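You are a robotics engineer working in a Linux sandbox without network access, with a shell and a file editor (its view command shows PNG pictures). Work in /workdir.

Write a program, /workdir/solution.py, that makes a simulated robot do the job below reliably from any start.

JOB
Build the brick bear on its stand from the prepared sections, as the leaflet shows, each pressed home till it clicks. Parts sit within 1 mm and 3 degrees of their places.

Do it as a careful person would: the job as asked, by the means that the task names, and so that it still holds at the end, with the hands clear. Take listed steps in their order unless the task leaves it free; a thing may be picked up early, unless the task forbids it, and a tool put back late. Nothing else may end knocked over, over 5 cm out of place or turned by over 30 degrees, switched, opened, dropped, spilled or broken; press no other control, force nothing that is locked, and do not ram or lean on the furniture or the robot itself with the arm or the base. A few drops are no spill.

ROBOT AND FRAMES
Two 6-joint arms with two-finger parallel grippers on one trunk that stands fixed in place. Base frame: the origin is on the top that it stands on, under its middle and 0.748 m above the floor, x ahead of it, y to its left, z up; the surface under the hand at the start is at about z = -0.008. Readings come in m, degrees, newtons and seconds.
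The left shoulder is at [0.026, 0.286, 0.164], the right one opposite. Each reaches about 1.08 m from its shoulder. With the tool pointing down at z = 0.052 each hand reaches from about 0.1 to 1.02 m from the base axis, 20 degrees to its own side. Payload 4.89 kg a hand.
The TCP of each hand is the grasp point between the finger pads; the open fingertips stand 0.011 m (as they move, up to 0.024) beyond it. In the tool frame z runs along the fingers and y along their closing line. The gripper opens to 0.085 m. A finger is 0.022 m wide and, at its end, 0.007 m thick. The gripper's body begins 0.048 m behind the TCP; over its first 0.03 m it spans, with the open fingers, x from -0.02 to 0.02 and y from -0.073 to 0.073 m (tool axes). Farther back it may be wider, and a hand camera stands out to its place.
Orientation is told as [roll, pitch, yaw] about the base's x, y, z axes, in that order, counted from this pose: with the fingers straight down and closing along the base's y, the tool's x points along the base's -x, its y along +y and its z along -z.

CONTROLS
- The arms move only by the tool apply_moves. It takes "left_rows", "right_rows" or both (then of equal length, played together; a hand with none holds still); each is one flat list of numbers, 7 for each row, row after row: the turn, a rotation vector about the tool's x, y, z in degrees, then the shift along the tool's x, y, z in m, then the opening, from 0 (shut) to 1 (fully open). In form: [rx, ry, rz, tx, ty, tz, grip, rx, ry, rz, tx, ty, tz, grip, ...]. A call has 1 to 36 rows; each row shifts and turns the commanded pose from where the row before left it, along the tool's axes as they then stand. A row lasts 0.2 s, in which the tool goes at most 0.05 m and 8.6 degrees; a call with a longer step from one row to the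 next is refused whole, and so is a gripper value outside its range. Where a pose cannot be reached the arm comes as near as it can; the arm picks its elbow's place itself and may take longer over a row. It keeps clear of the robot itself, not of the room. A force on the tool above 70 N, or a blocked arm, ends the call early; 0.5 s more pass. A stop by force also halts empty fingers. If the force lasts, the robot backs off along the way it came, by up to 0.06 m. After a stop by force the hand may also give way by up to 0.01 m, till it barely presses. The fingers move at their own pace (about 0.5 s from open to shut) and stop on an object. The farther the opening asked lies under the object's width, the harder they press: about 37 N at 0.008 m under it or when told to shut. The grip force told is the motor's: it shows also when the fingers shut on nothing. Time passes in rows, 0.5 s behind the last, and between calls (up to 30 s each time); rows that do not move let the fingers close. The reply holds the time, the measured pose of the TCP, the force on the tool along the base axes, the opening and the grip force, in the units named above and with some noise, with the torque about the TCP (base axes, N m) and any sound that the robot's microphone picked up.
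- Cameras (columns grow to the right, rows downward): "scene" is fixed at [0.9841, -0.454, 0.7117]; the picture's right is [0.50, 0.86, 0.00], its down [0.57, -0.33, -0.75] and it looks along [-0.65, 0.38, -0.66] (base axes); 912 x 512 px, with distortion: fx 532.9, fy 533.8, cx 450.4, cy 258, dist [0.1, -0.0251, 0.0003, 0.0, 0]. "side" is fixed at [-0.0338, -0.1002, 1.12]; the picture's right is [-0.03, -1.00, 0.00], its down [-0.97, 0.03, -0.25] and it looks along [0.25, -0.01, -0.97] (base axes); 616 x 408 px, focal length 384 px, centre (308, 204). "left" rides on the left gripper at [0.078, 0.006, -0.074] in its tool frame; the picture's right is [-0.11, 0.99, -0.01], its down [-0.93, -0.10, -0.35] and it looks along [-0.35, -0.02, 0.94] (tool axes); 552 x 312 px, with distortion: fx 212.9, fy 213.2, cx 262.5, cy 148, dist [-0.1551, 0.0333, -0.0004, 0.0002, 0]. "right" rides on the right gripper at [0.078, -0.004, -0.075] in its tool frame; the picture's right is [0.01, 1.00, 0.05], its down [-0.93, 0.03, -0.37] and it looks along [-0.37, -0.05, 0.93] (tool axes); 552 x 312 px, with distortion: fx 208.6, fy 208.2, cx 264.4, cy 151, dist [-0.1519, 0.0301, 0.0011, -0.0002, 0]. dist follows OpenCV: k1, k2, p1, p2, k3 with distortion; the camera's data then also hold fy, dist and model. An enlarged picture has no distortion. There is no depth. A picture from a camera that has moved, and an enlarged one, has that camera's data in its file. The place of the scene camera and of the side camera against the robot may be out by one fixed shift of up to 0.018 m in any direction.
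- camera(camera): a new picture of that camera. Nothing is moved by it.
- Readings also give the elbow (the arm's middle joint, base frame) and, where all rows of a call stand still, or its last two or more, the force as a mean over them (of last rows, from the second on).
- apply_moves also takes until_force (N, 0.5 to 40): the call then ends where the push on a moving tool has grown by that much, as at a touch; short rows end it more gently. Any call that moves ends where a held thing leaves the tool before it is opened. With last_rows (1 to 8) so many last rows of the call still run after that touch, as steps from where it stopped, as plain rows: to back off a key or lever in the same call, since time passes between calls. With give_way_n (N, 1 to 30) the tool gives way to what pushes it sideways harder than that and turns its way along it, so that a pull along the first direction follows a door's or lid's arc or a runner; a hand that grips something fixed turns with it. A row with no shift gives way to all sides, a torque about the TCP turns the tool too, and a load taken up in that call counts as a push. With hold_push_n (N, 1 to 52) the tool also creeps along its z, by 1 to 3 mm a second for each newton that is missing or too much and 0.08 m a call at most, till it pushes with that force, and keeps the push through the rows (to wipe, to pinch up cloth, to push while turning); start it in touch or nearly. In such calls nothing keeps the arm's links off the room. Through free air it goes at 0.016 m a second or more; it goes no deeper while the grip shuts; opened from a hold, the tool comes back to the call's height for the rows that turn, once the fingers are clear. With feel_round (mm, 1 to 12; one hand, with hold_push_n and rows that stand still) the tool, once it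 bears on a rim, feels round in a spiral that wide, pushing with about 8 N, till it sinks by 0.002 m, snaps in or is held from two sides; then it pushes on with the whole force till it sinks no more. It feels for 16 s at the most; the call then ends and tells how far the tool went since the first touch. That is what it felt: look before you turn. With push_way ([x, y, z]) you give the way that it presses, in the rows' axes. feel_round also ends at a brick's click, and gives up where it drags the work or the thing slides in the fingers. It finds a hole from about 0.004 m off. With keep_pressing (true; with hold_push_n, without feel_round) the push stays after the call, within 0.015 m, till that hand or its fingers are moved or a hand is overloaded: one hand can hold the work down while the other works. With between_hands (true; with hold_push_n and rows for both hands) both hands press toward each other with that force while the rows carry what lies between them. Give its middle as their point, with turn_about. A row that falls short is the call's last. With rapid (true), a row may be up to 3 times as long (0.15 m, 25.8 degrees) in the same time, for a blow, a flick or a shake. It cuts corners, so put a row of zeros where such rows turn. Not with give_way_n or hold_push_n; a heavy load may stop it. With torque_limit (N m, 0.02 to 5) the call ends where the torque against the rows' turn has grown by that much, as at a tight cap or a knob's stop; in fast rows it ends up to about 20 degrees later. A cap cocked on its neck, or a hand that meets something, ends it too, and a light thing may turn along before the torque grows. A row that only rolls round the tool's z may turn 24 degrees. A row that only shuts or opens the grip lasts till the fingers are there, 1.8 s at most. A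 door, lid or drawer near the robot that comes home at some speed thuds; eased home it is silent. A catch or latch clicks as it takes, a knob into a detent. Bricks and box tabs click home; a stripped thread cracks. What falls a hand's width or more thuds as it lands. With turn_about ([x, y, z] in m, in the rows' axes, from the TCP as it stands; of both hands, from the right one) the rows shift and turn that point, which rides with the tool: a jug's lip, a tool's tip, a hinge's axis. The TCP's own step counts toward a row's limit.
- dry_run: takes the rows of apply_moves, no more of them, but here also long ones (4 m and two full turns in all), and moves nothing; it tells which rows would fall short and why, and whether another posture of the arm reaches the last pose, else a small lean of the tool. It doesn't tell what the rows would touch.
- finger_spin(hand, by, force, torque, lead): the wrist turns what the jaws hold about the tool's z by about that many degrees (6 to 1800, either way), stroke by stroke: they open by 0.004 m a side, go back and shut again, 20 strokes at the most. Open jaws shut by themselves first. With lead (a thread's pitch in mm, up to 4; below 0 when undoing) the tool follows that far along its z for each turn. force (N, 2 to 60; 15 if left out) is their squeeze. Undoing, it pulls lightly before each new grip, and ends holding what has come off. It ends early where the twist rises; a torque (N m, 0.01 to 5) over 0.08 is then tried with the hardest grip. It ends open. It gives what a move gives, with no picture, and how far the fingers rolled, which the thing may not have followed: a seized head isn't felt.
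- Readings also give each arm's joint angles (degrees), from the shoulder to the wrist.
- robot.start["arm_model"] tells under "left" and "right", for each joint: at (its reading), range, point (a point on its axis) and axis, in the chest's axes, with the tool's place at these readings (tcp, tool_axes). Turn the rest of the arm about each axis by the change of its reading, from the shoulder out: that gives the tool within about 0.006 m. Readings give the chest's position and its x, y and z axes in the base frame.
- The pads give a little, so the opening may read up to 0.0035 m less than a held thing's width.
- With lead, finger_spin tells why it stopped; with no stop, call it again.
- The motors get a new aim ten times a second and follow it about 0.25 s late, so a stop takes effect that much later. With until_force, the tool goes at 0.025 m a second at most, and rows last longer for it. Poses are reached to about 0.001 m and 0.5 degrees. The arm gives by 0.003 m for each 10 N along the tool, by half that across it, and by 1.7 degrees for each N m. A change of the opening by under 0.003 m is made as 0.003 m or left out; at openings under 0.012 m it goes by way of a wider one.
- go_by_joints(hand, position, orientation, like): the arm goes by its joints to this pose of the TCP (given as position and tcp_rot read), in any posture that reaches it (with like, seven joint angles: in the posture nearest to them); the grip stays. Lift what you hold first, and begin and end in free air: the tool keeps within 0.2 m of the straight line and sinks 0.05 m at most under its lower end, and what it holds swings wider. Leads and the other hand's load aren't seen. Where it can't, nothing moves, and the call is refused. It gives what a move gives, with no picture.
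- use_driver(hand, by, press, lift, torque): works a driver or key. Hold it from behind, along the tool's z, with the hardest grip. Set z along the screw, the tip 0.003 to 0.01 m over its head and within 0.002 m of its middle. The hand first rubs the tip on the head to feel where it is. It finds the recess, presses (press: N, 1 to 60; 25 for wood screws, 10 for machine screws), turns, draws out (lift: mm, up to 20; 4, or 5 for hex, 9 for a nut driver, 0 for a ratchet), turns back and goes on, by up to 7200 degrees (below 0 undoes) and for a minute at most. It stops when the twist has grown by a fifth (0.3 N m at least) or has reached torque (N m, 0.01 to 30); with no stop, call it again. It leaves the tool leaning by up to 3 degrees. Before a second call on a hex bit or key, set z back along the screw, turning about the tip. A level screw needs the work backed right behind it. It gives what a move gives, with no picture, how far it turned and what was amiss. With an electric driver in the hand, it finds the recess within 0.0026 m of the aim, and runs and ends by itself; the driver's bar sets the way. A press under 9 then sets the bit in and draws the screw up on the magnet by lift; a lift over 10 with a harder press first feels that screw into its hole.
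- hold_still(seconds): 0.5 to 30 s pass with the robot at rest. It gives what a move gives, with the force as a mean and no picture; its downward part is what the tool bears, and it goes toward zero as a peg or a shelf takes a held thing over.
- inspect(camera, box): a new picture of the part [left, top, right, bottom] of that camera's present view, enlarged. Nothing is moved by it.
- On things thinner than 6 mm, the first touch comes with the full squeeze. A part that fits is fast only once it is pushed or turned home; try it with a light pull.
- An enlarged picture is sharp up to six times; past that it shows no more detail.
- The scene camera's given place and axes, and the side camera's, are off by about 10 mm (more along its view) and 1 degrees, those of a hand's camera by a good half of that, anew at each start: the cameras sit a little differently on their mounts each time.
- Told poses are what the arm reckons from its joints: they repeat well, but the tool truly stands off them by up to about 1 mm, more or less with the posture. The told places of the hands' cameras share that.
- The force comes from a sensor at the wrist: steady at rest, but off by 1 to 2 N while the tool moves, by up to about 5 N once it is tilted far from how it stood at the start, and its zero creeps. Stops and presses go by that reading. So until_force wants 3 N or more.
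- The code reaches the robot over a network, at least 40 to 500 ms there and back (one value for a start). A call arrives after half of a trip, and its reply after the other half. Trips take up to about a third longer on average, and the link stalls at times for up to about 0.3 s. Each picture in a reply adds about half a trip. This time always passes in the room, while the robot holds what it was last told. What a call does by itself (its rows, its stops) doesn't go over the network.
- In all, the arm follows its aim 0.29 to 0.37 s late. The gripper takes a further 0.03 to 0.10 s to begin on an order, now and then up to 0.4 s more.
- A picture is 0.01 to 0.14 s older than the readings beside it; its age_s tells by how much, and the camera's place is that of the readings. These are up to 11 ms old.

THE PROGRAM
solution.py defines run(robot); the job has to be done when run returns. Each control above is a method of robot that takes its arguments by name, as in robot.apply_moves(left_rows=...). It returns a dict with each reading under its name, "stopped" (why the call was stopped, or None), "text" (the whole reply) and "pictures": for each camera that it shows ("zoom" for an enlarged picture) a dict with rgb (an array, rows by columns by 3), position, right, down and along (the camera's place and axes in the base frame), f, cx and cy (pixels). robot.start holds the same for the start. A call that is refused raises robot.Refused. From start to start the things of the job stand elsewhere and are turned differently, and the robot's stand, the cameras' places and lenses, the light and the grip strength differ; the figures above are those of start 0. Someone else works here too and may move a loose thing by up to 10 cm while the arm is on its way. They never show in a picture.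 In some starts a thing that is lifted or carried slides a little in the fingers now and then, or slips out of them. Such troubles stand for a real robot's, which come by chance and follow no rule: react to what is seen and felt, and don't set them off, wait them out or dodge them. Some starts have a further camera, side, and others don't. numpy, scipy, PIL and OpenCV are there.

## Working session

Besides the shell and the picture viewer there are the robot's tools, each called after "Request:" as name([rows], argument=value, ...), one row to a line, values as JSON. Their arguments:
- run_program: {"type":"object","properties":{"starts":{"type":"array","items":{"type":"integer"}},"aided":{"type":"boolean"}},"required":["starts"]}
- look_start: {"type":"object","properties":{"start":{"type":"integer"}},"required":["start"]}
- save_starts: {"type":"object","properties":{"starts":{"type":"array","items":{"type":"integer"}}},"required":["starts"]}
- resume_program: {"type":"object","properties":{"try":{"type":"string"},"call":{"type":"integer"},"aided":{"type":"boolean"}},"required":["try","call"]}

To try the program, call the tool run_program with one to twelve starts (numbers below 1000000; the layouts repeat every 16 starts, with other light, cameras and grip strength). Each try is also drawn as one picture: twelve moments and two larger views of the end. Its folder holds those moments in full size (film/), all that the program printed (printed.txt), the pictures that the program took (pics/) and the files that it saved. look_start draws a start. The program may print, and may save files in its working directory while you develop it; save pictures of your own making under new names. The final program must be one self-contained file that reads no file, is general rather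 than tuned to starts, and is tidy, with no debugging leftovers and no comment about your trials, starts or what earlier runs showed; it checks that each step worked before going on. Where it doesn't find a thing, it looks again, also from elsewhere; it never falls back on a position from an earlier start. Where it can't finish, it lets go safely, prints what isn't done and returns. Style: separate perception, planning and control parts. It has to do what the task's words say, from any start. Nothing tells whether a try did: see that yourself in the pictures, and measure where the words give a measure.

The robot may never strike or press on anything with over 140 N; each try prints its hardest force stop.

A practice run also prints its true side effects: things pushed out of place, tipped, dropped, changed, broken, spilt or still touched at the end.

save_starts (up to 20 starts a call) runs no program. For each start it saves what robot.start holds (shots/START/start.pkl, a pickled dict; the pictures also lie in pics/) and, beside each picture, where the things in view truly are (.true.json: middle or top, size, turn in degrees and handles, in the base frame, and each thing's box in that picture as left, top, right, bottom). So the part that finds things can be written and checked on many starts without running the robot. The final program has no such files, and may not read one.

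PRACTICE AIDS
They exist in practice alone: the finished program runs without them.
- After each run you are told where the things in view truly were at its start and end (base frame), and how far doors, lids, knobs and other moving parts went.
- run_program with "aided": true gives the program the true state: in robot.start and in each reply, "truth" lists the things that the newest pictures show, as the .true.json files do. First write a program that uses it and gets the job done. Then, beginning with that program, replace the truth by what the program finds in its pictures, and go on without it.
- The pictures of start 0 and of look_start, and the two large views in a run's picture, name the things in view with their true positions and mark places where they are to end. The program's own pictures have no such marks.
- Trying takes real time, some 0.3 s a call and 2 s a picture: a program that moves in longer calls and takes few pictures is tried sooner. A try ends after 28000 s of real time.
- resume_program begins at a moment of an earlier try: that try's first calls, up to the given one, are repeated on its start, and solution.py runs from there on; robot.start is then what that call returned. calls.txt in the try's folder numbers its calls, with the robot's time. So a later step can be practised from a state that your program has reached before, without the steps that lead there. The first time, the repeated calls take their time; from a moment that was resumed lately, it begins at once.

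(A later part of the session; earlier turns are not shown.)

```bash
cd /workdir && cat src/a_geom.py src/b_model.py
```

```text
"""Builds the brick bear on its stand with two arms and their hand cameras.

The file has five parts: geometry, the model of the bear, perception, planning and control.
Lengths are in metres, angles in degrees, and poses are 4 x 4 matrices in the base frame.
"""
import itertools
from contextlib import suppress
from dataclasses import dataclass
from functools import cached_property, lru_cache

import cv2
import numpy as np
from scipy.spatial import ConvexHull
from scipy.spatial.transform import Rotation

MM = 0.001
DOWN = np.array([0, 0, -1.0])
NEIGHBOURS = np.array([way for way in itertools.product((-1, 0, 1), repeat=3) if any(way)])


# ======================================================================================
# Geometry
# ======================================================================================

def frame(position=(0, 0, 0), rotation=None):
    pose = np.eye(4)
    pose[:3, 3] = position
    if rotation is not None:
        pose[:3, :3] = rotation
    return pose


def turn(axis, angle):
    return Rotation.from_euler(axis, angle, degrees=True).as_matrix()


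def from_rotvec(vector):
    return Rotation.from_rotvec(vector, degrees=True).as_matrix()


def to_rotvec(rotation):
    return Rotation.from_matrix(rotation).as_rotvec(degrees=True)


def inverse(pose):
    return frame(-pose[:3, :3].T @ pose[:3, 3], pose[:3, :3].T)


def transform(pose, points):
    return np.asarray(points) @ pose[:3, :3].T + pose[:3, 3]


def shifted(pose, shift):
    return frame(pose[:3, 3] + shift, pose[:3, :3])


def raised(pose, height):
    return shifted(pose, (0, 0, height))


def at_height(pose, height):
    return raised(pose, height - pose[2, 3])


def turned(pose, angle, axis="z"):
    """The pose, turned about one of its own axes."""
    return pose @ frame(rotation=turn(axis, angle))


def wrap(angle):
    return (angle + 180.0) % 360.0 - 180.0


def yaw_of(pose):
    return np.degrees(np.arctan2(pose[1, 0], pose[0, 0]))


def tilt_of(pose):
    return angle_between(pose[:3, 2], -DOWN)


def unit(vectors):
    return vectors / np.maximum(np.linalg.norm(vectors, axis=-1, keepdims=True), 1e-12)


def angle_between(a, b):
    return np.degrees(np.arccos(np.clip(np.dot(a, b), -1, 1)))


def tipping(direction):
    """The least rotation that makes a direction point down."""
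    return Rotation.align_vectors(DOWN, direction)[0].as_matrix()


def gap(a, b):
    """The distance and the angle between two poses."""
    return np.linalg.norm(a[:3, 3] - b[:3, 3]), np.linalg.norm(to_rotvec(a[:3, :3].T @ b[:3, :3]))


def box_corners(boxes):
    """The corners of boxes that are given as (low corner, high corner)."""
    return np.array([corner for box in boxes for corner in itertools.product(*np.transpose(box))])


def box_surfaces(boxes, pace):
    """Points all over the faces of the boxes, no more than a pace apart."""
    points = []
    for box in boxes:
        lines = [np.linspace(low, high, int((high - low) / pace) + 2) for low, high in np.transpose(box)]
        grid = np.array(list(itertools.product(*lines)))
        points.append(grid[(np.isclose(grid, box[0]) | np.isclose(grid, box[1])).any(axis=1)])
    return np.vstack(points)


def grown(boxes, margin):
    return np.asarray(boxes) + [[-margin], [margin]]


def box_distance(points, low, high):
    return np.linalg.norm(np.maximum(np.maximum(low - points, points - high), 0), axis=-1)


def hidden(points, eye, solids):
    """Which of the points are hidden from the eye by one of the solids, each given as (boxes, pose)."""
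    result = np.zeros(len(points), bool)
    for boxes, pose in solids:
        local = transform(inverse(pose), points)[:, None]
        ray = transform(inverse(pose), eye) - local
        ray = np.where(np.abs(ray) < 1e-9, 1e-9, ray)
        a, b = (boxes[:, 0] - local) / ray, (boxes[:, 1] - local) / ray
        enter = np.maximum(np.minimum(a, b).max(axis=2), 0)
        leave = np.minimum(np.maximum(a, b).min(axis=2), 1)
        result |= (leave > enter).any(axis=1)
    return result


# ======================================================================================
# The bear, as the leaflet shows it
# ======================================================================================

PITCH, COURSE, STUD_HEIGHT, STUD_RADIUS = 8 * MM, 6.4 * MM, 1.7 * MM, 2.4 * MM
COLOURS = ".wrbgtnkop"  # none, white, red, blue, green, tan, brown, black, orange, pink


class Shape:
    """A solid of coloured cells. Its front faces -y and its origin lies in its underside."""

    def __init__(self, name, cells, lines, symmetry=1, bevel=0.15 * MM, studs=()):
        self.name, self.symmetry, self.sharp = name, symmetry, bevel < 0.25 * MM
        self.cells, self.lines, self.members = cells, lines, [(self, np.eye(4))]
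        self.low = np.array([line[0] for line in lines])
        self.high = np.array([line[-1] for line in lines])
        self.middle = (self.low + self.high) / 2
        self.radius = np.linalg.norm(self.high - self.low) / 2
        self.boxes = self._boxes()
        self.corners = np.unique(box_corners(self.boxes), axis=0)
        self.faces, self.face_normals, self.face_colours = map(np.array, zip(*self._faces(studs)))
        points, self.tangents, self.sides, self.side_colours, self.convex = map(
            np.array, zip(*self._edges(), *self._stud_rims(studs)))
        outward = self.sides.sum(axis=1)
        self.points = points - outward * np.where(self.convex, bevel, 0.0)[:, None]
        self.probes = points + 0.2 * MM * outward

    @classmethod
    def of_bricks(cls, name, courses, back, symmetry=1):
        """Courses run from the bottom up and their rows from the back (at y = back studs) to the front."""
        cells = np.array([[[COLOURS.index(c) for c in row] for row in course.split()[::-1]]
                          for course in courses]).T
        nx, ny, nz = cells.shape
        lines = [(np.arange(nx + 1) - nx / 2) * PITCH, (np.arange(ny + 1) - ny + back) * PITCH,
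                 np.arange(nz + 1) * COURSE]
        return cls(name, cells, lines, symmetry)

    @cached_property
    def skin(self):
        return box_surfaces(self.boxes, 2 * MM)

    @cached_property
    def levers(self):
        """Its corners, as seen from its centre of mass."""
        cells = np.argwhere(self.cells)
        return self.corners - np.mean([self._node(index) for index in (*cells, *cells + 1)], axis=0)

    @cached_property
    def footings(self):
        """The directions, in its own axes, that can point down while it lies at rest."""
        normals = unit(np.unique(np.round(ConvexHull(self.corners).equations[:, :3], 4), axis=0))
        return np.array([normal for normal in normals if (self.levers @ normal).max() - 1e-6
                         < (unit(normal + 0.1 * NEIGHBOURS) @ self.levers.T).max(axis=1).min()])

    def footing_from(self, down):
        """The footing that it tips onto when it is let go with the given direction pointing down."""
        return self.footings[np.argmax(self.footings @ down / (self.footings @ self.levers.T).max(axis=1))]

    def _colour(self, index):
        inside = all(0 <= i < n for i, n in zip(index, self.cells.shape))
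        return self.cells[tuple(index)] if inside else 0

    def _node(self, index):
        return np.array([line[i] for line, i in zip(self.lines, index)])

    def _boxes(self):
        left, boxes = self.cells > 0, []
        while left.any():
            low = np.argwhere(left)[0]
            high = low + 1
            for axis in (2, 1, 0):
                while high[axis] < left.shape[axis]:
                    high[axis] += 1
                    if not self.cells[tuple(map(slice, low, high))].all():
                        high[axis] -= 1
                        break
            left[tuple(map(slice, low, high))] = False
            boxes.append((self._node(low), self._node(high)))
        return np.array(boxes)

    def _faces(self, studs):
        step = np.eye(3, dtype=int)
        for index, axis, sign in itertools.product(np.argwhere(self.cells), range(3), (-1, 1)):
            if not self._colour(index + sign * step[axis]):
                base, u, v = index + (sign > 0) * step[axis], step[axis - 1], step[axis - 2]
                yield [self._node(base + d) for d in (0, u, u + v, v)], sign * step[axis], self._colour(index)
        for stud in studs:
            square = np.array([(-1, -1, 0), (1, -1, 0), (1, 1, 0), (-1, 1, 0)]) * 0.9 * STUD_RADIUS
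            yield stud + square, step[2], COLOURS.index("o")

    def _edges(self):
        """Points on every crease and colour border, with the two faces that meet there."""
        step = np.eye(3, dtype=int)
        for axis in range(3):
            u, v = step[axis - 1], step[axis - 2]
            ring = [0 * u, -u, -u - v, -v]
            for node in map(np.array, np.ndindex(*(self.cells.shape + u + v))):
                colours = [self._colour(node + d) for d in ring]
                faces = [(ring[j % 4] - ring[i], colours[i]) for i in range(4) for j in (i - 1, i + 1)
                         if colours[i] and not colours[j % 4]]
                if len(faces) != 2:
                    continue
                normals, face_colours = zip(*faces)
                if (normals[0] == normals[1]).all() and face_colours[0] == face_colours[1]:
                    continue
                a, b = self._node(node), self._node(node + step[axis])
                count = int(np.linalg.norm(b - a) / (2.6 * MM))
                for k in range(count):
                    yield (a + (b - a) * (k + 0.5) / count, step[axis], normals, face_colours,
                           np.count_nonzero(colours) == 1)

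    @staticmethod
    def _stud_rims(studs):
        for stud, angle in itertools.product(studs, range(0, 360, 45)):
            radial, tangent, up = turn("z", angle).T
            yield stud + STUD_RADIUS * radial, tangent, (up, up), (COLOURS.index("o"), COLOURS.index("w")), False


class Assembly:
    """Shapes that are joined, each with its place. It can be looked for like a single shape."""
    name, symmetry = "bear", 1

    def __init__(self, members):
        self.members = members
        self.corners = np.vstack([transform(place, shape.corners) for shape, place in members])
        self.faces = np.vstack([transform(place, shape.faces) for shape, place in members])
        self.face_normals = np.vstack([shape.face_normals @ place[:3, :3].T for shape, place in members])
        self.face_colours = np.concatenate([shape.face_colours for shape, _ in members])
        self.boxes = np.vstack([np.sort(transform(place, shape.boxes), axis=1) for shape, place in members])
        self.low, self.high = self.corners.min(axis=0), self.corners.max(axis=0)
        self.middle = (self.low + self.high) / 2


def rounded(colour, width, depth, front=None):
    """A course without its four corner cells, with a front row of its own if one is given."""
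    end = "." + colour * (width - 2) + "."
    return " ".join([end] + [colour * width] * (depth - 2) + [front or end])


def make_stand():
    cells = np.full((3, 3, 1), COLOURS.index("w"))
    cells[1, 1, 0] = COLOURS.index("r")
    lines = [np.array(line) * MM for line in ((-64, -24, 24, 64), (-48, -46, -38, 48), (0, 16))]
    studs = [np.array((x, y, 16.8)) * MM for x in (-28, -20, 20, 28) for y in (-4, 4)]
    return Shape("stand", cells, lines, bevel=0.35 * MM, studs=studs)


STAND = make_stand()
BOOT = Shape.of_bricks("boot", ["wwww " * 5 + ".ww.", "rrrr " * 5 + ".rr.",
                                "rrrr " * 4 + "rwwr ....", "rrrr " * 4 + ".... ...."], back=2)
LEG = Shape.of_bricks("leg", [rounded("b", 4, 4)] * 3, back=2, symmetry=4)
HIP = Shape.of_bricks("hip piece", [rounded("b", 10, 6)] * 2 + [rounded("k", 10, 6, ".kkkookkk.")], back=3)
CHEST = Shape.of_bricks("chest piece", [rounded("r", 10, 6), rounded("r", 10, 6, ".rrrwwrrr.")] * 2, back=3)
SCARF = Shape.of_bricks("scarf", [rounded("g", 6, 6) + " ...gg.", rounded("g", 6, 6) + " ......"], back=3)
ARM = Shape.of_bricks("arm", ["rrrr rrrr"] * 2 + ["..rr ..rr"] * 2 + ["..ww ..ww", "..tt ..tt"], back=1)
HEAD = Shape.of_bricks("head", ["..tttt.. " + ".tttttt. " * 4 + "..tttt.. ........",
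                                rounded("t", 8, 6, ".twwwwt.") + " ...ww...",
                                rounded("t", 8, 6, ".twwwwt.") + " ...kk...",
                                rounded("t", 8, 6) + " ........",
                                rounded("t", 8, 6, ".tkttkt.") + " ........",
                                rounded("t", 8, 6) + " ........",
                                "........ " + rounded("t", 8, 4) + " ........ ........"], back=3)
EAR = Shape.of_bricks("ear", ["nnn nnn", "npn npn", "nnn nnn"], back=1, symmetry=2)
HAT = Shape.of_bricks("hat", ["wwww " * 4, "rrrr " * 4, rounded("r", 4, 4), ".... .ww. .ww. ...."],
                      back=2, symmetry=4)


@dataclass(eq=False)
class Step:
    """One section and its place on the stand."""
    name: str
    shape: Shape
    place: np.ndarray


def step(name, shape, studs_right, course, yaw=0):
    return Step(name, shape, frame((studs_right * PITCH, 0, STAND.high[2] + course * COURSE), turn("z", yaw)))


STEPS = [step("first boot", BOOT, -3, 0), step("second boot", BOOT, 3, 0),
         step("first leg", LEG, -3, 4), step("second leg", LEG, 3, 4),
         step("hip piece", HIP, 0, 7), step("chest piece", CHEST, 0, 10), step("scarf", SCARF, 0, 14),
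         step("first arm", ARM, -5, 14, 180), step("second arm", ARM, 5, 14),
         step("head", HEAD, 0, 16),
         step("first ear", EAR, -3.5, 23, 180), step("second ear", EAR, 3.5, 23),
         step("hat", HAT, 0, 23)]
# Turns after which a section looks much the same, though it would then sit the wrong way round.
MISTAKABLE = {HIP: (180,), CHEST: (180,), HEAD: (180,), SCARF: (90, 180, 270)}
# The sections that look much the same upside down, with the size in studs of the socket in their underside.
SOCKETS = {LEG: (2, 2), CHEST: (4, 2), SCARF: (4, 2), EAR: (3, 2)}


def bear_after(count):
    """The stand with the sections of the first steps on it."""
    return Assembly(STAND.members + [(step.shape, step.place) for step in STEPS[:count]])
```

```bash
cd /workdir && cat src/d_find.py
```

```text
# ======================================================================================
# Perception: finding things on the table
# ======================================================================================

# The bricks' colours as shares of the grey table's red, green and blue, in the order of COLOURS.
TINTS = np.array([(1, 1, 1), (1.45, 1.42, 1.37), (1.15, 0.22, 0.21), (0.85, 1.22, 1.5), (0.2, 0.78, 0.32),
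                  (1.35, 1.22, 0.83), (0.52, 0.3, 0.21), (0.5, 0.5, 0.5), (1.4, 1.04, 0.2), (1.3, 0.8, 0.92)])
SHADES = {1.0: 0.6, 0.65: 0.15, 0.42: 0.15, 0.27: 0.1}
GLARES = {0.0: 0.6, 0.35: 0.2, 0.6: 0.1, 0.9: 0.06, 1.3: 0.04}
WORK_AREA = np.array([(-0.08, -0.58), (0.7, 0.58)])
ON_TABLE = [4 * MM, 4 * MM, 0.5 * MM, 0.1, 0.1, 6]
TUMBLED = [10 * MM, 10 * MM, 15 * MM, 15, 15, 15]
UNGAUGED = [10 * MM, 10 * MM, 10 * MM, 0.7, 0.7, 6]


def colour_features(tints):
    """Two coordinates of hue and saturation, and the logarithm of the brightness."""
    red, green, blue = np.moveaxis(tints, -1, 0)
    bright = tints.max(axis=-1) + 0.1
    return (red - (green + blue) / 2) / bright, 0.866 * (green - blue) / bright, np.log(bright)


def colour_evidence(tints):
    """For each colour and pixel, how much likelier that colour is than anything at all, as a logarithm."""
    a, b, bright = colour_features(tints)

    def density(tint, hue_spread, bright_spread):
        a0, b0, bright0 = map(float, colour_features(tint))
        hue_spread += 0.16 * float(np.hypot(a0, b0))
        distance = ((a - a0) ** 2 + (b - b0) ** 2) / hue_spread ** 2 + ((bright - bright0) / bright_spread) ** 2
        return np.exp(-np.minimum(distance, 60) / 2) / (hue_spread ** 2 * bright_spread)

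    table = 0.8 * density(TINTS[0], 0.025, 0.06) + 0.2 * density(0.75 * TINTS[0], 0.035, 0.3)
    bricks = [sum(p * q * density(np.hypot(shade * tint, shade * glare), 0.04, 0.18)
                  for shade, p in SHADES.items() for glare, q in GLARES.items()) for tint in TINTS[1:]]
    anything = 0.7 * table + 0.033 * sum(bricks) + 0.02
    return np.log(np.array([anything] + bricks) / anything * 0.95 + 0.05).astype(np.float32)


class Patch:
    """A square of the table as a view shows it, laid out flat: columns run along x and rows along y."""

    def __init__(self, view, centre, half, grain):
        self.view, self.grain, self.centre, self.corner = view, grain, centre, centre - (half, half, 0)
        size = int(2 * half / grain) + 1
        points = self.point(np.dstack(np.meshgrid(range(size), range(size))))
        ahead, pixels = transform(inverse(view.pose), points)[..., 2], view.project(points)
        self.seen = view.lens.shows(pixels) & (ahead > 0.03)
        self.seen[self.seen] = ~view.hides(points[self.seen])
        blur = 0.35 * grain * view.lens.focal[0] / max(ahead.mean(), 0.1)
        rgb = sample(cv2.GaussianBlur(view.rgb, (0, 0), blur), pixels)
        grey = self.seen & (rgb.min(axis=2) > 0.7 * rgb.max(axis=2)) & (rgb.max(axis=2) > 0.15)
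        nearest = np.argsort(np.abs(np.linalg.norm(points[grey] - centre, axis=1) - min(half, 0.2)))
        table = rgb[grey][nearest[:len(nearest) // 2]]
        self.tints = rgb / np.median(table, axis=0) if len(table) else rgb

    @cached_property
    def evidence(self):
        return colour_evidence(self.tints) * self.seen

    def discount(self, things):
        """Takes away the evidence for the colours that known things account for."""
        for thing in things:
            drawing = self.drawing(thing.shape, thing.pose)
            for colour in np.unique(drawing)[1:]:
                covered = cv2.dilate(np.uint8(drawing == colour), np.ones((5, 5))) > 0
                self.evidence[:, covered & (self.evidence[colour] > 0)] = 0

    def point(self, cells):
        return self.corner + self.grain * np.asarray(cells) @ np.eye(2, 3)

    def cell(self, points):
        """Where the line of sight through each point meets the patch."""
        eye = self.view.pose[:3, 3]
        flat = eye + (points - eye) * (self.corner[2] - eye[2]) / np.minimum(points[..., 2:] - eye[2], -0.03)
        return (flat - self.corner)[..., :2] / self.grain

    def drawing(self, shape, pose):
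        """The colour that each cell would show if the shape stood at the pose."""
        towards = transform(inverse(pose), self.view.pose[:3, 3]) - shape.faces.mean(axis=1)
        facing = np.flatnonzero((towards * shape.face_normals).sum(axis=1) > 0)
        facing = facing[np.lexsort([-np.linalg.norm(towards[facing], axis=1),
                                    np.round(shape.faces[facing].mean(axis=1) @ pose[2, :3], 4)])]
        outlines = np.round(16 * self.cell(transform(pose, shape.faces[facing]))).astype(np.int32)
        drawing = np.zeros(2 * np.array(self.seen.shape), np.uint8)
        for outline, colour in zip(outlines, shape.face_colours[facing].tolist()):
            cv2.fillConvexPoly(drawing, outline, colour, shift=3)
        return drawing[::2, ::2]

    def likeness(self, shape, pose):
        """The evidence of the colours for a shape at a pose, in all and for each cell; none if little of it shows."""
        drawing = self.drawing(shape, pose)
        cells = np.count_nonzero(drawing)
        if np.count_nonzero(drawing[self.seen]) <= 0.45 * cells:
            return 0.0, 0.0
        total = np.take_along_axis(self.evidence, drawing[None], axis=0).sum()
        return total, total / cells

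    def centred(self, shape, pose):
        """The pose, shifted level until the shape's middle shows at the patch's centre."""
        eye, middle = self.view.pose[:3, 3], transform(pose, shape.middle)
        return shifted(pose, eye + (self.centre - eye) * (middle[2] - eye[2]) / (self.centre[2] - eye[2]) - middle)

    def slide(self, shape, pose):
        """Shifts a shape to where its colours agree best, while it still covers the patch's centre."""
        drawing = self.drawing(shape, pose)
        left, top, width, height = cv2.boundingRect(drawing)
        if not width:
            return 0.0, pose
        drawing = np.pad(drawing[top:top + height, left:left + width], 3)
        size = np.array(drawing.shape[::-1])
        low = len(self.seen) // 2 - size + 1
        crop = np.column_stack([np.eye(2), -low])
        scores = sum(cv2.matchTemplate(cv2.warpAffine(self.evidence[colour], crop, (2 * size - 1).tolist()),
                                       np.float32(drawing == colour), cv2.TM_CCORR)
                     for colour in np.unique(drawing)[1:])
        _, best, _, place = cv2.minMaxLoc(scores, cv2.dilate(drawing[::-1, ::-1], np.ones((7, 7))))
        shift = self.point(low + place + 3) - self.point((left, top))
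        depths = self.view.pose[2, 3] - np.array([transform(pose, shape.middle)[2], self.centre[2]])
        return best, shifted(pose, shift * depths[0] / depths[1])


def patch_for(view, spot, shapes):
    return Patch(view, spot, max(np.linalg.norm(shape.high - shape.low) for shape in shapes) / 2 + 0.05, 1.5 * MM)


def fit_on_table(patch, shape, pose):
    """Fits a shape by its edges, and turns it the way round that agrees best with its colours."""
    spread = ON_TABLE if patch.view.mount.gauged else UNGAUGED
    body = fit_edges([Body(shape, pose, spread, [patch.view])], 4 * MM)
    angle = max((0, *MISTAKABLE.get(shape, ())), key=lambda angle: patch.likeness(shape, turned(body.pose, angle))[0])
    if angle and tilt_of(pose) < 20:
        body = fit_edges([Body(shape, turned(body.pose, angle), spread, [patch.view])], MM)
    body.evidence, body.likeness = patch.likeness(shape, body.pose)
    return body


def merit(body):
    return body.evidence * body.support ** 2


def likeliest(bodies):
    return max((body for body in bodies if body.support > 0.5 and body.likeness > 0.3
                and body.support + 0.1 * body.likeness > 0.72), key=merit, default=None)


def best_guesses(patch, shape, poses, count):
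    """Of a shape's poses those, well apart, whose colours agree best with a patch once they are shifted into place."""
    scored = sorted((patch.slide(shape, patch.centred(shape, pose)) for pose in poses), key=lambda guess: -guess[0])
    guesses = []
    for score, pose in scored:
        if len(guesses) == count or score <= 0.75 * scored[0][0]:
            break
        if all(gap(other, pose)[1] > 14 for other in guesses):
            guesses.append(patch.slide(shape, pose)[1])
    return [pose for pose in guesses if patch.likeness(shape, pose)[1] > 0.2]


def identify(view, spot, shapes):
    """Which of the shapes stands upright at a spot, as a fitted body, or None."""
    patch, bodies = patch_for(view, spot, shapes), []
    for shape in shapes:
        poses = [frame(spot, turn("z", yaw)) for yaw in range(0, 360 // shape.symmetry, 10)]
        bodies += [fit_on_table(patch, shape, pose) for pose in best_guesses(patch, shape, poses, 3)]
    return likeliest(bodies)


def confirm(view, spot, shape, pose):
    """A shape that stands close to a known pose, fitted by its edges where its colours don't stand out, or None."""
    patch = patch_for(view, spot, [shape])
    bodies = [fit_on_table(patch, shape, shifted(pose, (x * MM, y * MM, 0)))
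              for x, y in ((0, 0), (5, 0), (-5, 0), (0, 5), (0, -5))]
    body = max(bodies, key=lambda body: body.support)
    return body if body.support > (0.5 if body.likeness > 0.5 else 0.65) else None


def fit_freely(patch, shape, pose):
    body = fit_edges([Body(shape, pose, TUMBLED, [patch.view], pivot=shape.middle)], 4 * MM)
    body.evidence, body.likeness = patch.likeness(shape, body.pose)
    return body


def identify_fallen(view, spot, shape, known, guesses=()):
    """A shape that lies or leans at a spot in any way, among the known things, as a fitted body, or None."""
    patch = patch_for(view, spot, [shape])
    patch.discount(known)
    downs = unit(np.unique(np.round(np.vstack([unit(NEIGHBOURS), shape.footings]), 1), axis=0))
    poses = [raised(frame(spot, turn("z", yaw) @ tipping(down)), (shape.corners @ down).max())
             for down in downs for yaw in range(0, 360, 15)]
    bodies = [fit_freely(patch, shape, pose) for pose in (*guesses, *best_guesses(patch, shape, poses, 40))]
    for body in sorted(bodies, key=merit)[-3:]:
        for spin in 10 * np.vstack([np.eye(3), -np.eye(3)]):
            pose = body.pose @ frame(shape.middle, from_rotvec(spin)) @ frame(-shape.middle)
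            bodies.append(fit_freely(patch, shape, pose))
    return likeliest(bodies)


def socket_darkness(view, shape, pose):
    """How bright the hollows of a shape's socket show against its rim."""
    studs = np.array(SOCKETS[shape])
    hollows = (np.argwhere(np.ones(studs)) + 0.5 - studs / 2) * PITCH
    corner = np.append(studs / 2 * PITCH - 0.7 * MM, 0)
    hollows, rim = (sample(view.rgb, view.project(transform(pose, points))).sum(axis=1)
                    for points in (hollows @ np.eye(2, 3), box_surfaces([(-corner, corner)], 2 * MM)))
    return np.median(hollows) / np.percentile(rim, 80)


def eye_darkness(view, pose):
    """How bright the places of a head's eyes show against the face between and beside them."""
    spots = np.array([(x * PITCH, -3 * PITCH, 4.5 * COURSE) for x in np.arange(-2.5, 3)])
    bright = sample(view.rgb, view.project(transform(pose, spots))).sum(axis=1)
    return np.mean([bright[eye] / min(bright[eye - 1], bright[eye + 1]) for eye in (1, 4)])


def head_by_its_eyes(view, pose):
    """The head's pose or its half turn, as its eyes tell; None if the view shows neither its front nor its back."""
    behind = transform(inverse(pose), view.pose[:3, 3])[1]
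    if abs(behind) < 0.06:
        return None
    facing = turned(pose, 180) if behind > 0 else pose
    return facing if eye_darkness(view, facing) < 0.7 else turned(facing, 180)


def strange_spots(view, level, solids):
    """Spots of the table, the largest first, where the view shows colour that no known solid explains."""
    patch = Patch(view, np.append(WORK_AREA.mean(axis=0), level), np.ptp(WORK_AREA, axis=0).max() / 2, 2.5 * MM)
    a, b, bright = colour_features(cv2.GaussianBlur(patch.tints, (0, 0), 1.0))
    mask = (np.hypot(a, b) > 0.12) & (bright > -1.2) & patch.seen
    mask[mask] = ~view.hides(patch.point(np.argwhere(mask)[:, ::-1]), solids)
    count, labels, stats, _ = cv2.connectedComponentsWithStats(np.uint8(mask))
    depth, areas = cv2.distanceTransform(np.uint8(mask), cv2.DIST_L2, 3), stats[:, 4] * patch.grain ** 2
    spots = []
    for label in sorted(range(1, count), key=lambda label: -areas[label]):
        if (9 * MM) ** 2 < areas[label] < 0.2 ** 2:
            _, thickness, _, cell = cv2.minMaxLoc(depth, np.uint8(labels == label))
            spot = patch.point(cell)
            if thickness > 1.2 and (WORK_AREA[0] < spot[:2]).all() and (spot[:2] < WORK_AREA[1]).all():
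                spots.append(spot)
    return spots


def find_leaflet_foot(view, level):
    """The ends of the nearest long printed line that runs across in front of the robot, or None."""
    patch = Patch(view, np.array([0.8, 0, level]), 0.45, 2 * MM)
    grey = cv2.blur(np.log(patch.tints.mean(axis=2) + 0.05), (1, 5))
    dark = cv2.morphologyEx(grey, cv2.MORPH_BLACKHAT, np.ones((1, 7)))
    dark *= cv2.erode(np.uint8(patch.seen), np.ones((9, 9)))
    marks = np.argwhere((dark > 0.06) & (dark == cv2.dilate(dark, np.ones((1, 5)))))
    points, lines = patch.point(marks[:, ::-1]), []
    for yaw in np.arange(-25, 25, 0.5):
        ahead, across, _ = (points @ turn("z", yaw)).T
        counts = np.convolve(np.histogram(ahead, 600, (0, 600 * patch.grain))[0], np.ones(3), "same")
        for index in np.flatnonzero(counts * patch.grain > 0.24):
            distance = (index + 0.5) * patch.grain
            along = np.sort(across[np.abs(ahead - distance) < 1.5 * patch.grain])
            runs = np.split(along, np.flatnonzero(np.diff(along) > 8 * MM) + 1)
            along = np.concatenate([[]] + [run for run in runs if len(run) > 10])
            if len(along) * patch.grain > 0.22:
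                ends = np.array([(distance, along[0], level), (distance, along[-1], level)]) @ turn("z", yaw).T
                lines.append((ends[:, 0].mean() - 0.1 * len(along) * patch.grain, ends))
    return min(lines, key=lambda line: line[0])[1] if lines else None
```

```bash
cd /workdir && cat src/f_plan.py
```

```text
# ======================================================================================
# Planning: what stands where, grasps and routes
# ======================================================================================

HOVER = 0.06
LEANS = (0, 18, -18, 35, -35, 55)  # about the closing line; the camera allows less on its side

# Grasps from above: the turn of the closing line from the shape's y, the middle, the fingertips' height, the width.
SEAT_GRASPS = {BOOT: (0, 0, -8, 3, 48), LEG: (0, 0, 0, 3.5, 32), HIP: (0, 0, 0, 3, 48), CHEST: (0, 0, 0, 3, 48),
               SCARF: (90, 0, 0, 3.2, 48), ARM: (0, -2.5, 0, 3.2, 16), HEAD: (0, 0, 0, 28.8, 48),
               EAR: (0, -3, 0, 3.5, 16), HAT: (0, 0, 0, 3, 32)}
# Where shut fingers press on a section if not on the studs in its middle: over the joint, where it overhangs.
TAMP_SPOTS = {ARM: (-13 * MM, 0, 2 * COURSE), EAR: (-4 * MM, 0, 3 * COURSE), HAT: (0, 0, 4 * COURSE)}


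@dataclass(eq=False)
class Thing:
    """A shape at a pose."""
    shape: object
    pose: np.ndarray

    @property
    def upright(self):
        return tilt_of(self.pose) < 20

    @property
    def corners(self):
        return transform(self.pose, self.shape.corners)

    @property
    def middle(self):
        return transform(self.pose, self.shape.middle)

    def like_poses(self):
        pace = 360 // self.shape.symmetry if tilt_of(self.pose) < 2 else 360
        return [turned(self.pose, angle) for angle in range(0, 360, pace)]


def settled(thing, level):
    """A thing as it lies once it has tipped onto its nearest footing."""
    footings = thing.shape.footings @ thing.pose[:3, :3].T
    tip = frame(thing.middle, tipping(footings[np.argmin(footings[:, 2])])) @ frame(-thing.middle)
    lying = Thing(thing.shape, tip @ thing.pose)
    return Thing(thing.shape, raised(lying.pose, level - lying.corners[:, 2].min()))


class Leaflet:
    """The sheet that leans back from its foot line, with its prop, as a flight of boxes."""

    def __init__(self, width):
        half, heights = width / 2 + 0.02, np.linspace(0, 0.67 * width, 21)
        self.boxes = np.array([[(0.6 * low - 0.006, -half, 0), (0.5 * width, half, high + 0.01)]
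                               for low, high in zip(heights, heights[1:])])


class Scene:
    """What is known of the table and of the things on it."""

    def __init__(self):
        self.level, self.parts, self.bear, self.leaflet, self.rough = 0.0, [], None, None, []

    def things(self):
        return [thing for thing in (*self.parts, self.bear, self.leaflet) if thing]

    def solids(self, margin=0.0, without=()):
        return [(grown(POST, margin), np.eye(4))] + [(grown(thing.shape.boxes, margin), thing.pose)
                                                     for thing in self.things() if thing not in without]

    def loose(self, shape):
        return [part for part in self.parts if part.shape is shape]

    def relevel(self, level):
        for thing in self.things():
            thing.pose = raised(thing.pose, level - self.level)
        self.level = level

    def before_step(self, index):
        """The scene as it will be when the steps before the given one are done."""
        later = Scene()
        later.level, later.leaflet, later.bear = self.level, self.leaflet, Thing(bear_after(index), self.bear.pose)
        later.parts = [part for part in self.parts if any(step.shape is part.shape for step in STEPS[index:])]
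        return later

    def standing(self, view, pose):
        """An upright pose, moved along the line of sight until it stands on the table."""
        eye = view.pose[:3, 3]
        sight = pose[:3, 3] - eye
        return frame(eye + sight * (self.level - eye[2]) / sight[2], turn("z", yaw_of(pose)))

    def sighted(self, shape, pose, view):
        if view.mount.gauged or tilt_of(pose) > 20:
            return Thing(shape, pose)
        thing = Thing(shape, self.standing(view, pose))
        self.rough.append((thing, view, inverse(view.pose) @ pose))
        return thing

    def note(self, body):
        thing = self.sighted(body.shape, body.pose, body.views[0])
        if isinstance(body.shape, Assembly):
            self.bear = thing
        else:
            self.parts = [part for part in self.parts if np.linalg.norm(part.middle - thing.middle)
                          > (0.04 if part.shape is thing.shape else 0.015)] + [thing]
        return thing

    def note_leaflet(self, view, ends):
        x, y, _ = ends[1] - ends[0]
        pose = frame(ends.mean(axis=0), turn("z", np.degrees(np.arctan2(-x, y))))
        self.leaflet = self.sighted(Leaflet(np.hypot(x, y)), pose, view)

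    def regauge(self):
        """Corrects what was seen before the table's level and the camera's mount were known."""
        for thing, view, seen in self.rough:
            thing.pose = self.standing(view, view.pose @ seen)
        self.rough = [(thing, view, seen) for thing, view, seen in self.rough if not view.mount.gauged]

    def touches(self, balls, margin, without=()):
        for boxes, pose in self.solids(without=without):
            points, reach = transform(inverse(pose), balls[:, :3]), balls[:, 3] + margin
            near = box_distance(points, boxes.min(axis=(0, 1)), boxes.max(axis=(0, 1))) <= reach
            if (box_distance(points[near, None], boxes[:, 0], boxes[:, 1]) <= reach[near, None]).any():
                return True
        return (balls[:, 2] - balls[:, 3]).min() < self.level + 0.5 * MM

    def free_spots(self):
        """Spots of the table between the two arms, the roomiest first."""
        spots = np.array(list(itertools.product(np.arange(0.2, 0.5, 0.02), np.arange(-0.26, 0.27, 0.02), [self.level])))
        room = np.full(len(spots), 1.0)
        for thing in self.things():
            boxes = thing.shape.boxes
            distance = box_distance(transform(inverse(thing.pose), spots), boxes.min(axis=(0, 1)), boxes.max(axis=(0, 1)))
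            room = np.minimum(room, distance / (0.07 if thing in self.parts else 0.11))
        order = np.argsort(np.linalg.norm(spots[:, :2] - spots[:, :2].mean(axis=0), axis=1) - room)
        return spots[order[room[order] > 0.5]]


@dataclass(eq=False)
class Grasp:
    """The tool's pose in the axes of the shape that it takes, the width between the pads, and how poor the hold is."""
    tool: np.ndarray
    width: float
    cost: float = 0.0


def grasps_from_above(angle, x, y, tips, width):
    return [Grasp(raised(tool_down(np.array([x, y, tips]) * MM, angle + flip), tip_reach(width * MM)), width * MM)
            for flip in (0, 180)]


def pinch(shape, tips):
    """The grasp with the fingertips at a pose in a shape's axes, or None if the pads would not bear on it squarely."""
    points = transform(inverse(tips), shape.skin)
    points = points[(np.abs(points[:, 0]) < FINGER_WIDTH / 2) & (-36 * MM < points[:, 2]) & (points[:, 2] < 0)]
    if not len(points):
        return None
    low, high = points[:, 1].min(), points[:, 1].max()
    one, other = (points[np.abs(points[:, 1] - side) < 0.5 * MM][:, ::2] for side in (low, high))
    shared = np.minimum(one.max(axis=0), other.max(axis=0)) - np.maximum(one.min(axis=0), other.min(axis=0))
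    if shared.min() < 3 * MM or shared.max() < 8 * MM or high - low > FULL_OPENING - 4 * MM:
        return None
    return Grasp(tips @ frame((0, (low + high) / 2, -tip_reach(high - low))), high - low)


def setting_lean(shape, held):
    """The tool's lean that sets a held shape down flat and as near to upright as can be, and what is left wanting."""
    def want(lean):
        down = (turn("y", lean) @ held[:3, :3])[2]
        return (angle_between(shape.footings, DOWN) + 6 * angle_between(shape.footings, down)).min()

    lean = min(range(min(LEANS), max(LEANS) + 1), key=want)
    return lean, want(lean)


def moving_grasps(part):
    """All grasps by which a part can be moved; those from which it can be tipped toward upright cost least."""
    low, high = part.corners[:, 2].min(), part.corners[:, 2].max()
    axes, grasps = list(part.pose[:3, :3].T), []
    if abs(part.pose[2, :2]).min() > 0.3:
        axes.append(unit(np.cross(part.pose[:3, 2], DOWN)))
    for closing, lean in itertools.product([side * axis for axis in axes for side in (1, -1)], LEANS):
        if abs(closing[2]) > 0.6:
            continue
        across = unit(np.cross(closing, DOWN))
        rotation = np.column_stack([across, closing, np.cross(across, closing)]) @ turn("y", lean)
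        want = setting_lean(part.shape, frame(rotation=rotation.T) @ part.pose)[1]
        lift = FINGER_WIDTH / 2 * abs(rotation[2, 0])
        for aside, height in itertools.product((0, 10, -10, 20, -20), (max(low + 3 * MM, high - 0.024), high - 0.012)):
            position = np.append((part.middle + aside * MM * across)[:2], max(height, low + 3 * MM) + lift)
            if grasp := pinch(part.shape, inverse(part.pose) @ frame(position, rotation)):
                grasp.cost = 0.03 * want + abs(closing[2]) + 0.015 * abs(aside) + 15 * (height - high)
                grasps.append(grasp)
    return grasps


class Planner:
    """Finds ways for one hand that keep clear of the scene; the robot's dry run has the last word on reach."""

    def __init__(self, hand, scene):
        self.hand, self.linkage, self.scene = hand, hand.linkage, scene

    def clear(self, poses, margin, opening=None, without=()):
        hand = self.hand
        points = hand_points(round(max(hand.opening, hand.width) if opening is None else opening, 3))
        if hand.load:
            points = np.vstack([points, transform(hand.load.pose, hand.load.shape.points[::3])])
        links = [self.linkage.balls(pose) for pose in poses]
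        if any(balls is None for balls in links):
            return False
        balls = np.vstack(links + [transform(pose, points) @ np.eye(3, 4) for pose in poses])
        return not self.scene.touches(balls, margin, without)

    def ladder(self, pose):
        """A pose and those straight above it, as far up as the way is free."""
        rungs = [pose]
        for height in (0.04, 0.1, 0.17, 0.25, 0.34):
            if pose[2, 3] + height > 0.5 or not self.clear(self.linkage.way(rungs[-1], raised(pose, height), 0.02), MM):
                break
            rungs.append(raised(pose, height))
        return rungs

    def route(self, goal, then=()):
        """Poses up, across and down to a goal from which the further poses are in reach too, or None."""
        start, way = self.hand.aim, self.linkage.way
        if any(self.linkage.joints(pose) is None for pose in (goal, *then)) or not self.clear([goal], 2 * MM):
            return None
        swings = (True,) if self.linkage.cuts_base(start, goal) else (False, True)
        crossings = sorted(itertools.product(self.ladder(start), self.ladder(goal), swings),
                           key=lambda crossing: crossing[0][2, 3] ** 2 + crossing[1][2, 3] ** 2)
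        refused = []
        for margin, (up, over, swing) in itertools.product((18 * MM, 6 * MM), crossings):
            if (over[2, 3], swing) not in refused and self.clear(way(up, over, 0.02, swing=swing), margin):
                poses = way(start, up) + way(up, over, swing=swing) + way(over, goal)
                if self.hand.reaches(poses, list(then)):
                    return poses
                refused.append((over[2, 3], swing))
                if len(refused) == 5:
                    break
        return None

    def sees(self, pose, part):
        eye, corners = (pose @ self.hand.bracket)[:3, 3], part.corners
        return hidden(corners, eye, self.scene.solids(without=[part])).mean() < 0.25

    def viewpoint(self, point, height, rolls, aside=0.0):
        """A route to a pose from which the camera sees a point, at the first of the rolls that will do."""
        hand, (radius, bearing, _) = self.hand, self.linkage.polar(point)
        for back, extra, roll in itertools.product((0, -0.06, 0.04), (0, 0.04, 0.1), rolls):
            position = self.linkage.around_base(np.clip(radius, 0.32, 0.78), bearing, height + extra)
            pose = self.linkage.pose(position, wrap(roll)) @ frame((back, aside, 0))
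            pixel = hand.lens.project(transform(inverse(pose @ hand.bracket), point))
            if hand.lens.shows(pixel, 0.15 * hand.lens.size) and (route := self.route(pose)):
                return route
        return None

    def opening_for(self, tool, width):
        """How far the fingers can be open on their way down to a grasp, or None if they have no room."""
        way = [raised(tool, height) for height in (0, 0.007, 0.015, 0.03, 0.045, HOVER)]
        openings = [min(width + slack, FULL_OPENING) for slack in (14 * MM, 7 * MM, 4 * MM)]
        return next((opening for opening in openings if self.clear(way, 1.2 * MM, opening)), None)

    def pick(self, parts, grasps):
        """A part and the tool's pose for the best of the grasps on it that the hand can get to, or None."""
        options = [(part, grasp, pose @ grasp.tool) for part in parts for grasp in grasps for pose in part.like_poses()]
        options.sort(key=lambda option: option[1].cost + self.linkage.strain(option[2]))
        barred = []
        for part, grasp, tool in options:
            above = raised(tool, HOVER)
            if (not any(other is part and gap(pose, tool)[1] < 1 for other, pose in barred)
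                    and self.opening_for(tool, grasp.width) and self.sees(above, part)):
                if self.route(above, [tool]):
                    return part, tool
                barred.append((part, tool))
        return None

    def seat_poses(self, step, held):
        """The tool's poses to look at a section's seat, above the bear's top, and with the section home."""
        bear = self.scene.bear
        home = bear.pose @ step.place @ inverse(held)
        above = raised(home, bear.shape.high[2] - step.place[2, 3] + 0.02)
        return above @ frame((-0.05, 0, 0)), above, home

    def tamp_pose(self, step, facing):
        """The tool's pose with its shut fingertips on a section that is home."""
        spot = TAMP_SPOTS.get(step.shape, (0, 0, step.shape.high[2] + STUD_HEIGHT))
        return raised(tool_down(transform(self.scene.bear.pose @ step.place, spot), facing), tip_reach(0))

    def seat_grasps(self, step):
        """The grasps with which this hand could seat a section."""
        grasps = []
        for grasp in grasps_from_above(*SEAT_GRASPS[step.shape]):
            look, above, home = self.seat_poses(step, inverse(grasp.tool))
            if (self.clear([above, home], 3 * MM, grasp.width + 8 * MM, [self.scene.bear, *self.scene.loose(step.shape)])
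                    and abs(self.linkage.roll(home)) < ROLL_LIMIT - 8 and self.route(look, [raised(above, 0.02), home])):
                grasps.append(grasp)
        return grasps

    def put_down(self, avoid):
        """The tool's pose that stands its load on a free spot, as upright as can be, or None."""
        load = self.hand.load
        lean = setting_lean(load.shape, load.pose)[0]
        spots = [spot for spot in self.scene.free_spots()
                 if all(np.linalg.norm((spot - other)[:2]) > 0.06 for other in avoid)]
        facings = sorted((90, -90), key=lambda facing: abs(wrap(facing - yaw_of(self.hand.aim)))) + [180, 0]
        for spot, facing in itertools.product(spots[:30], facings):
            tool = turned(tool_down(spot, facing), lean, "y")
            part = Thing(load.shape, tool @ load.pose)
            tool = shifted(tool, spot - (*part.middle[:2], part.corners[:, 2].min()))
            way = [raised(tool, height) for height in np.linspace(4 * MM, HOVER, 5)]
            if self.clear(way, 6 * MM, min(self.hand.width + 14 * MM, FULL_OPENING)) and self.route(way[-1], way[:1]):
                return tool
        return None
```

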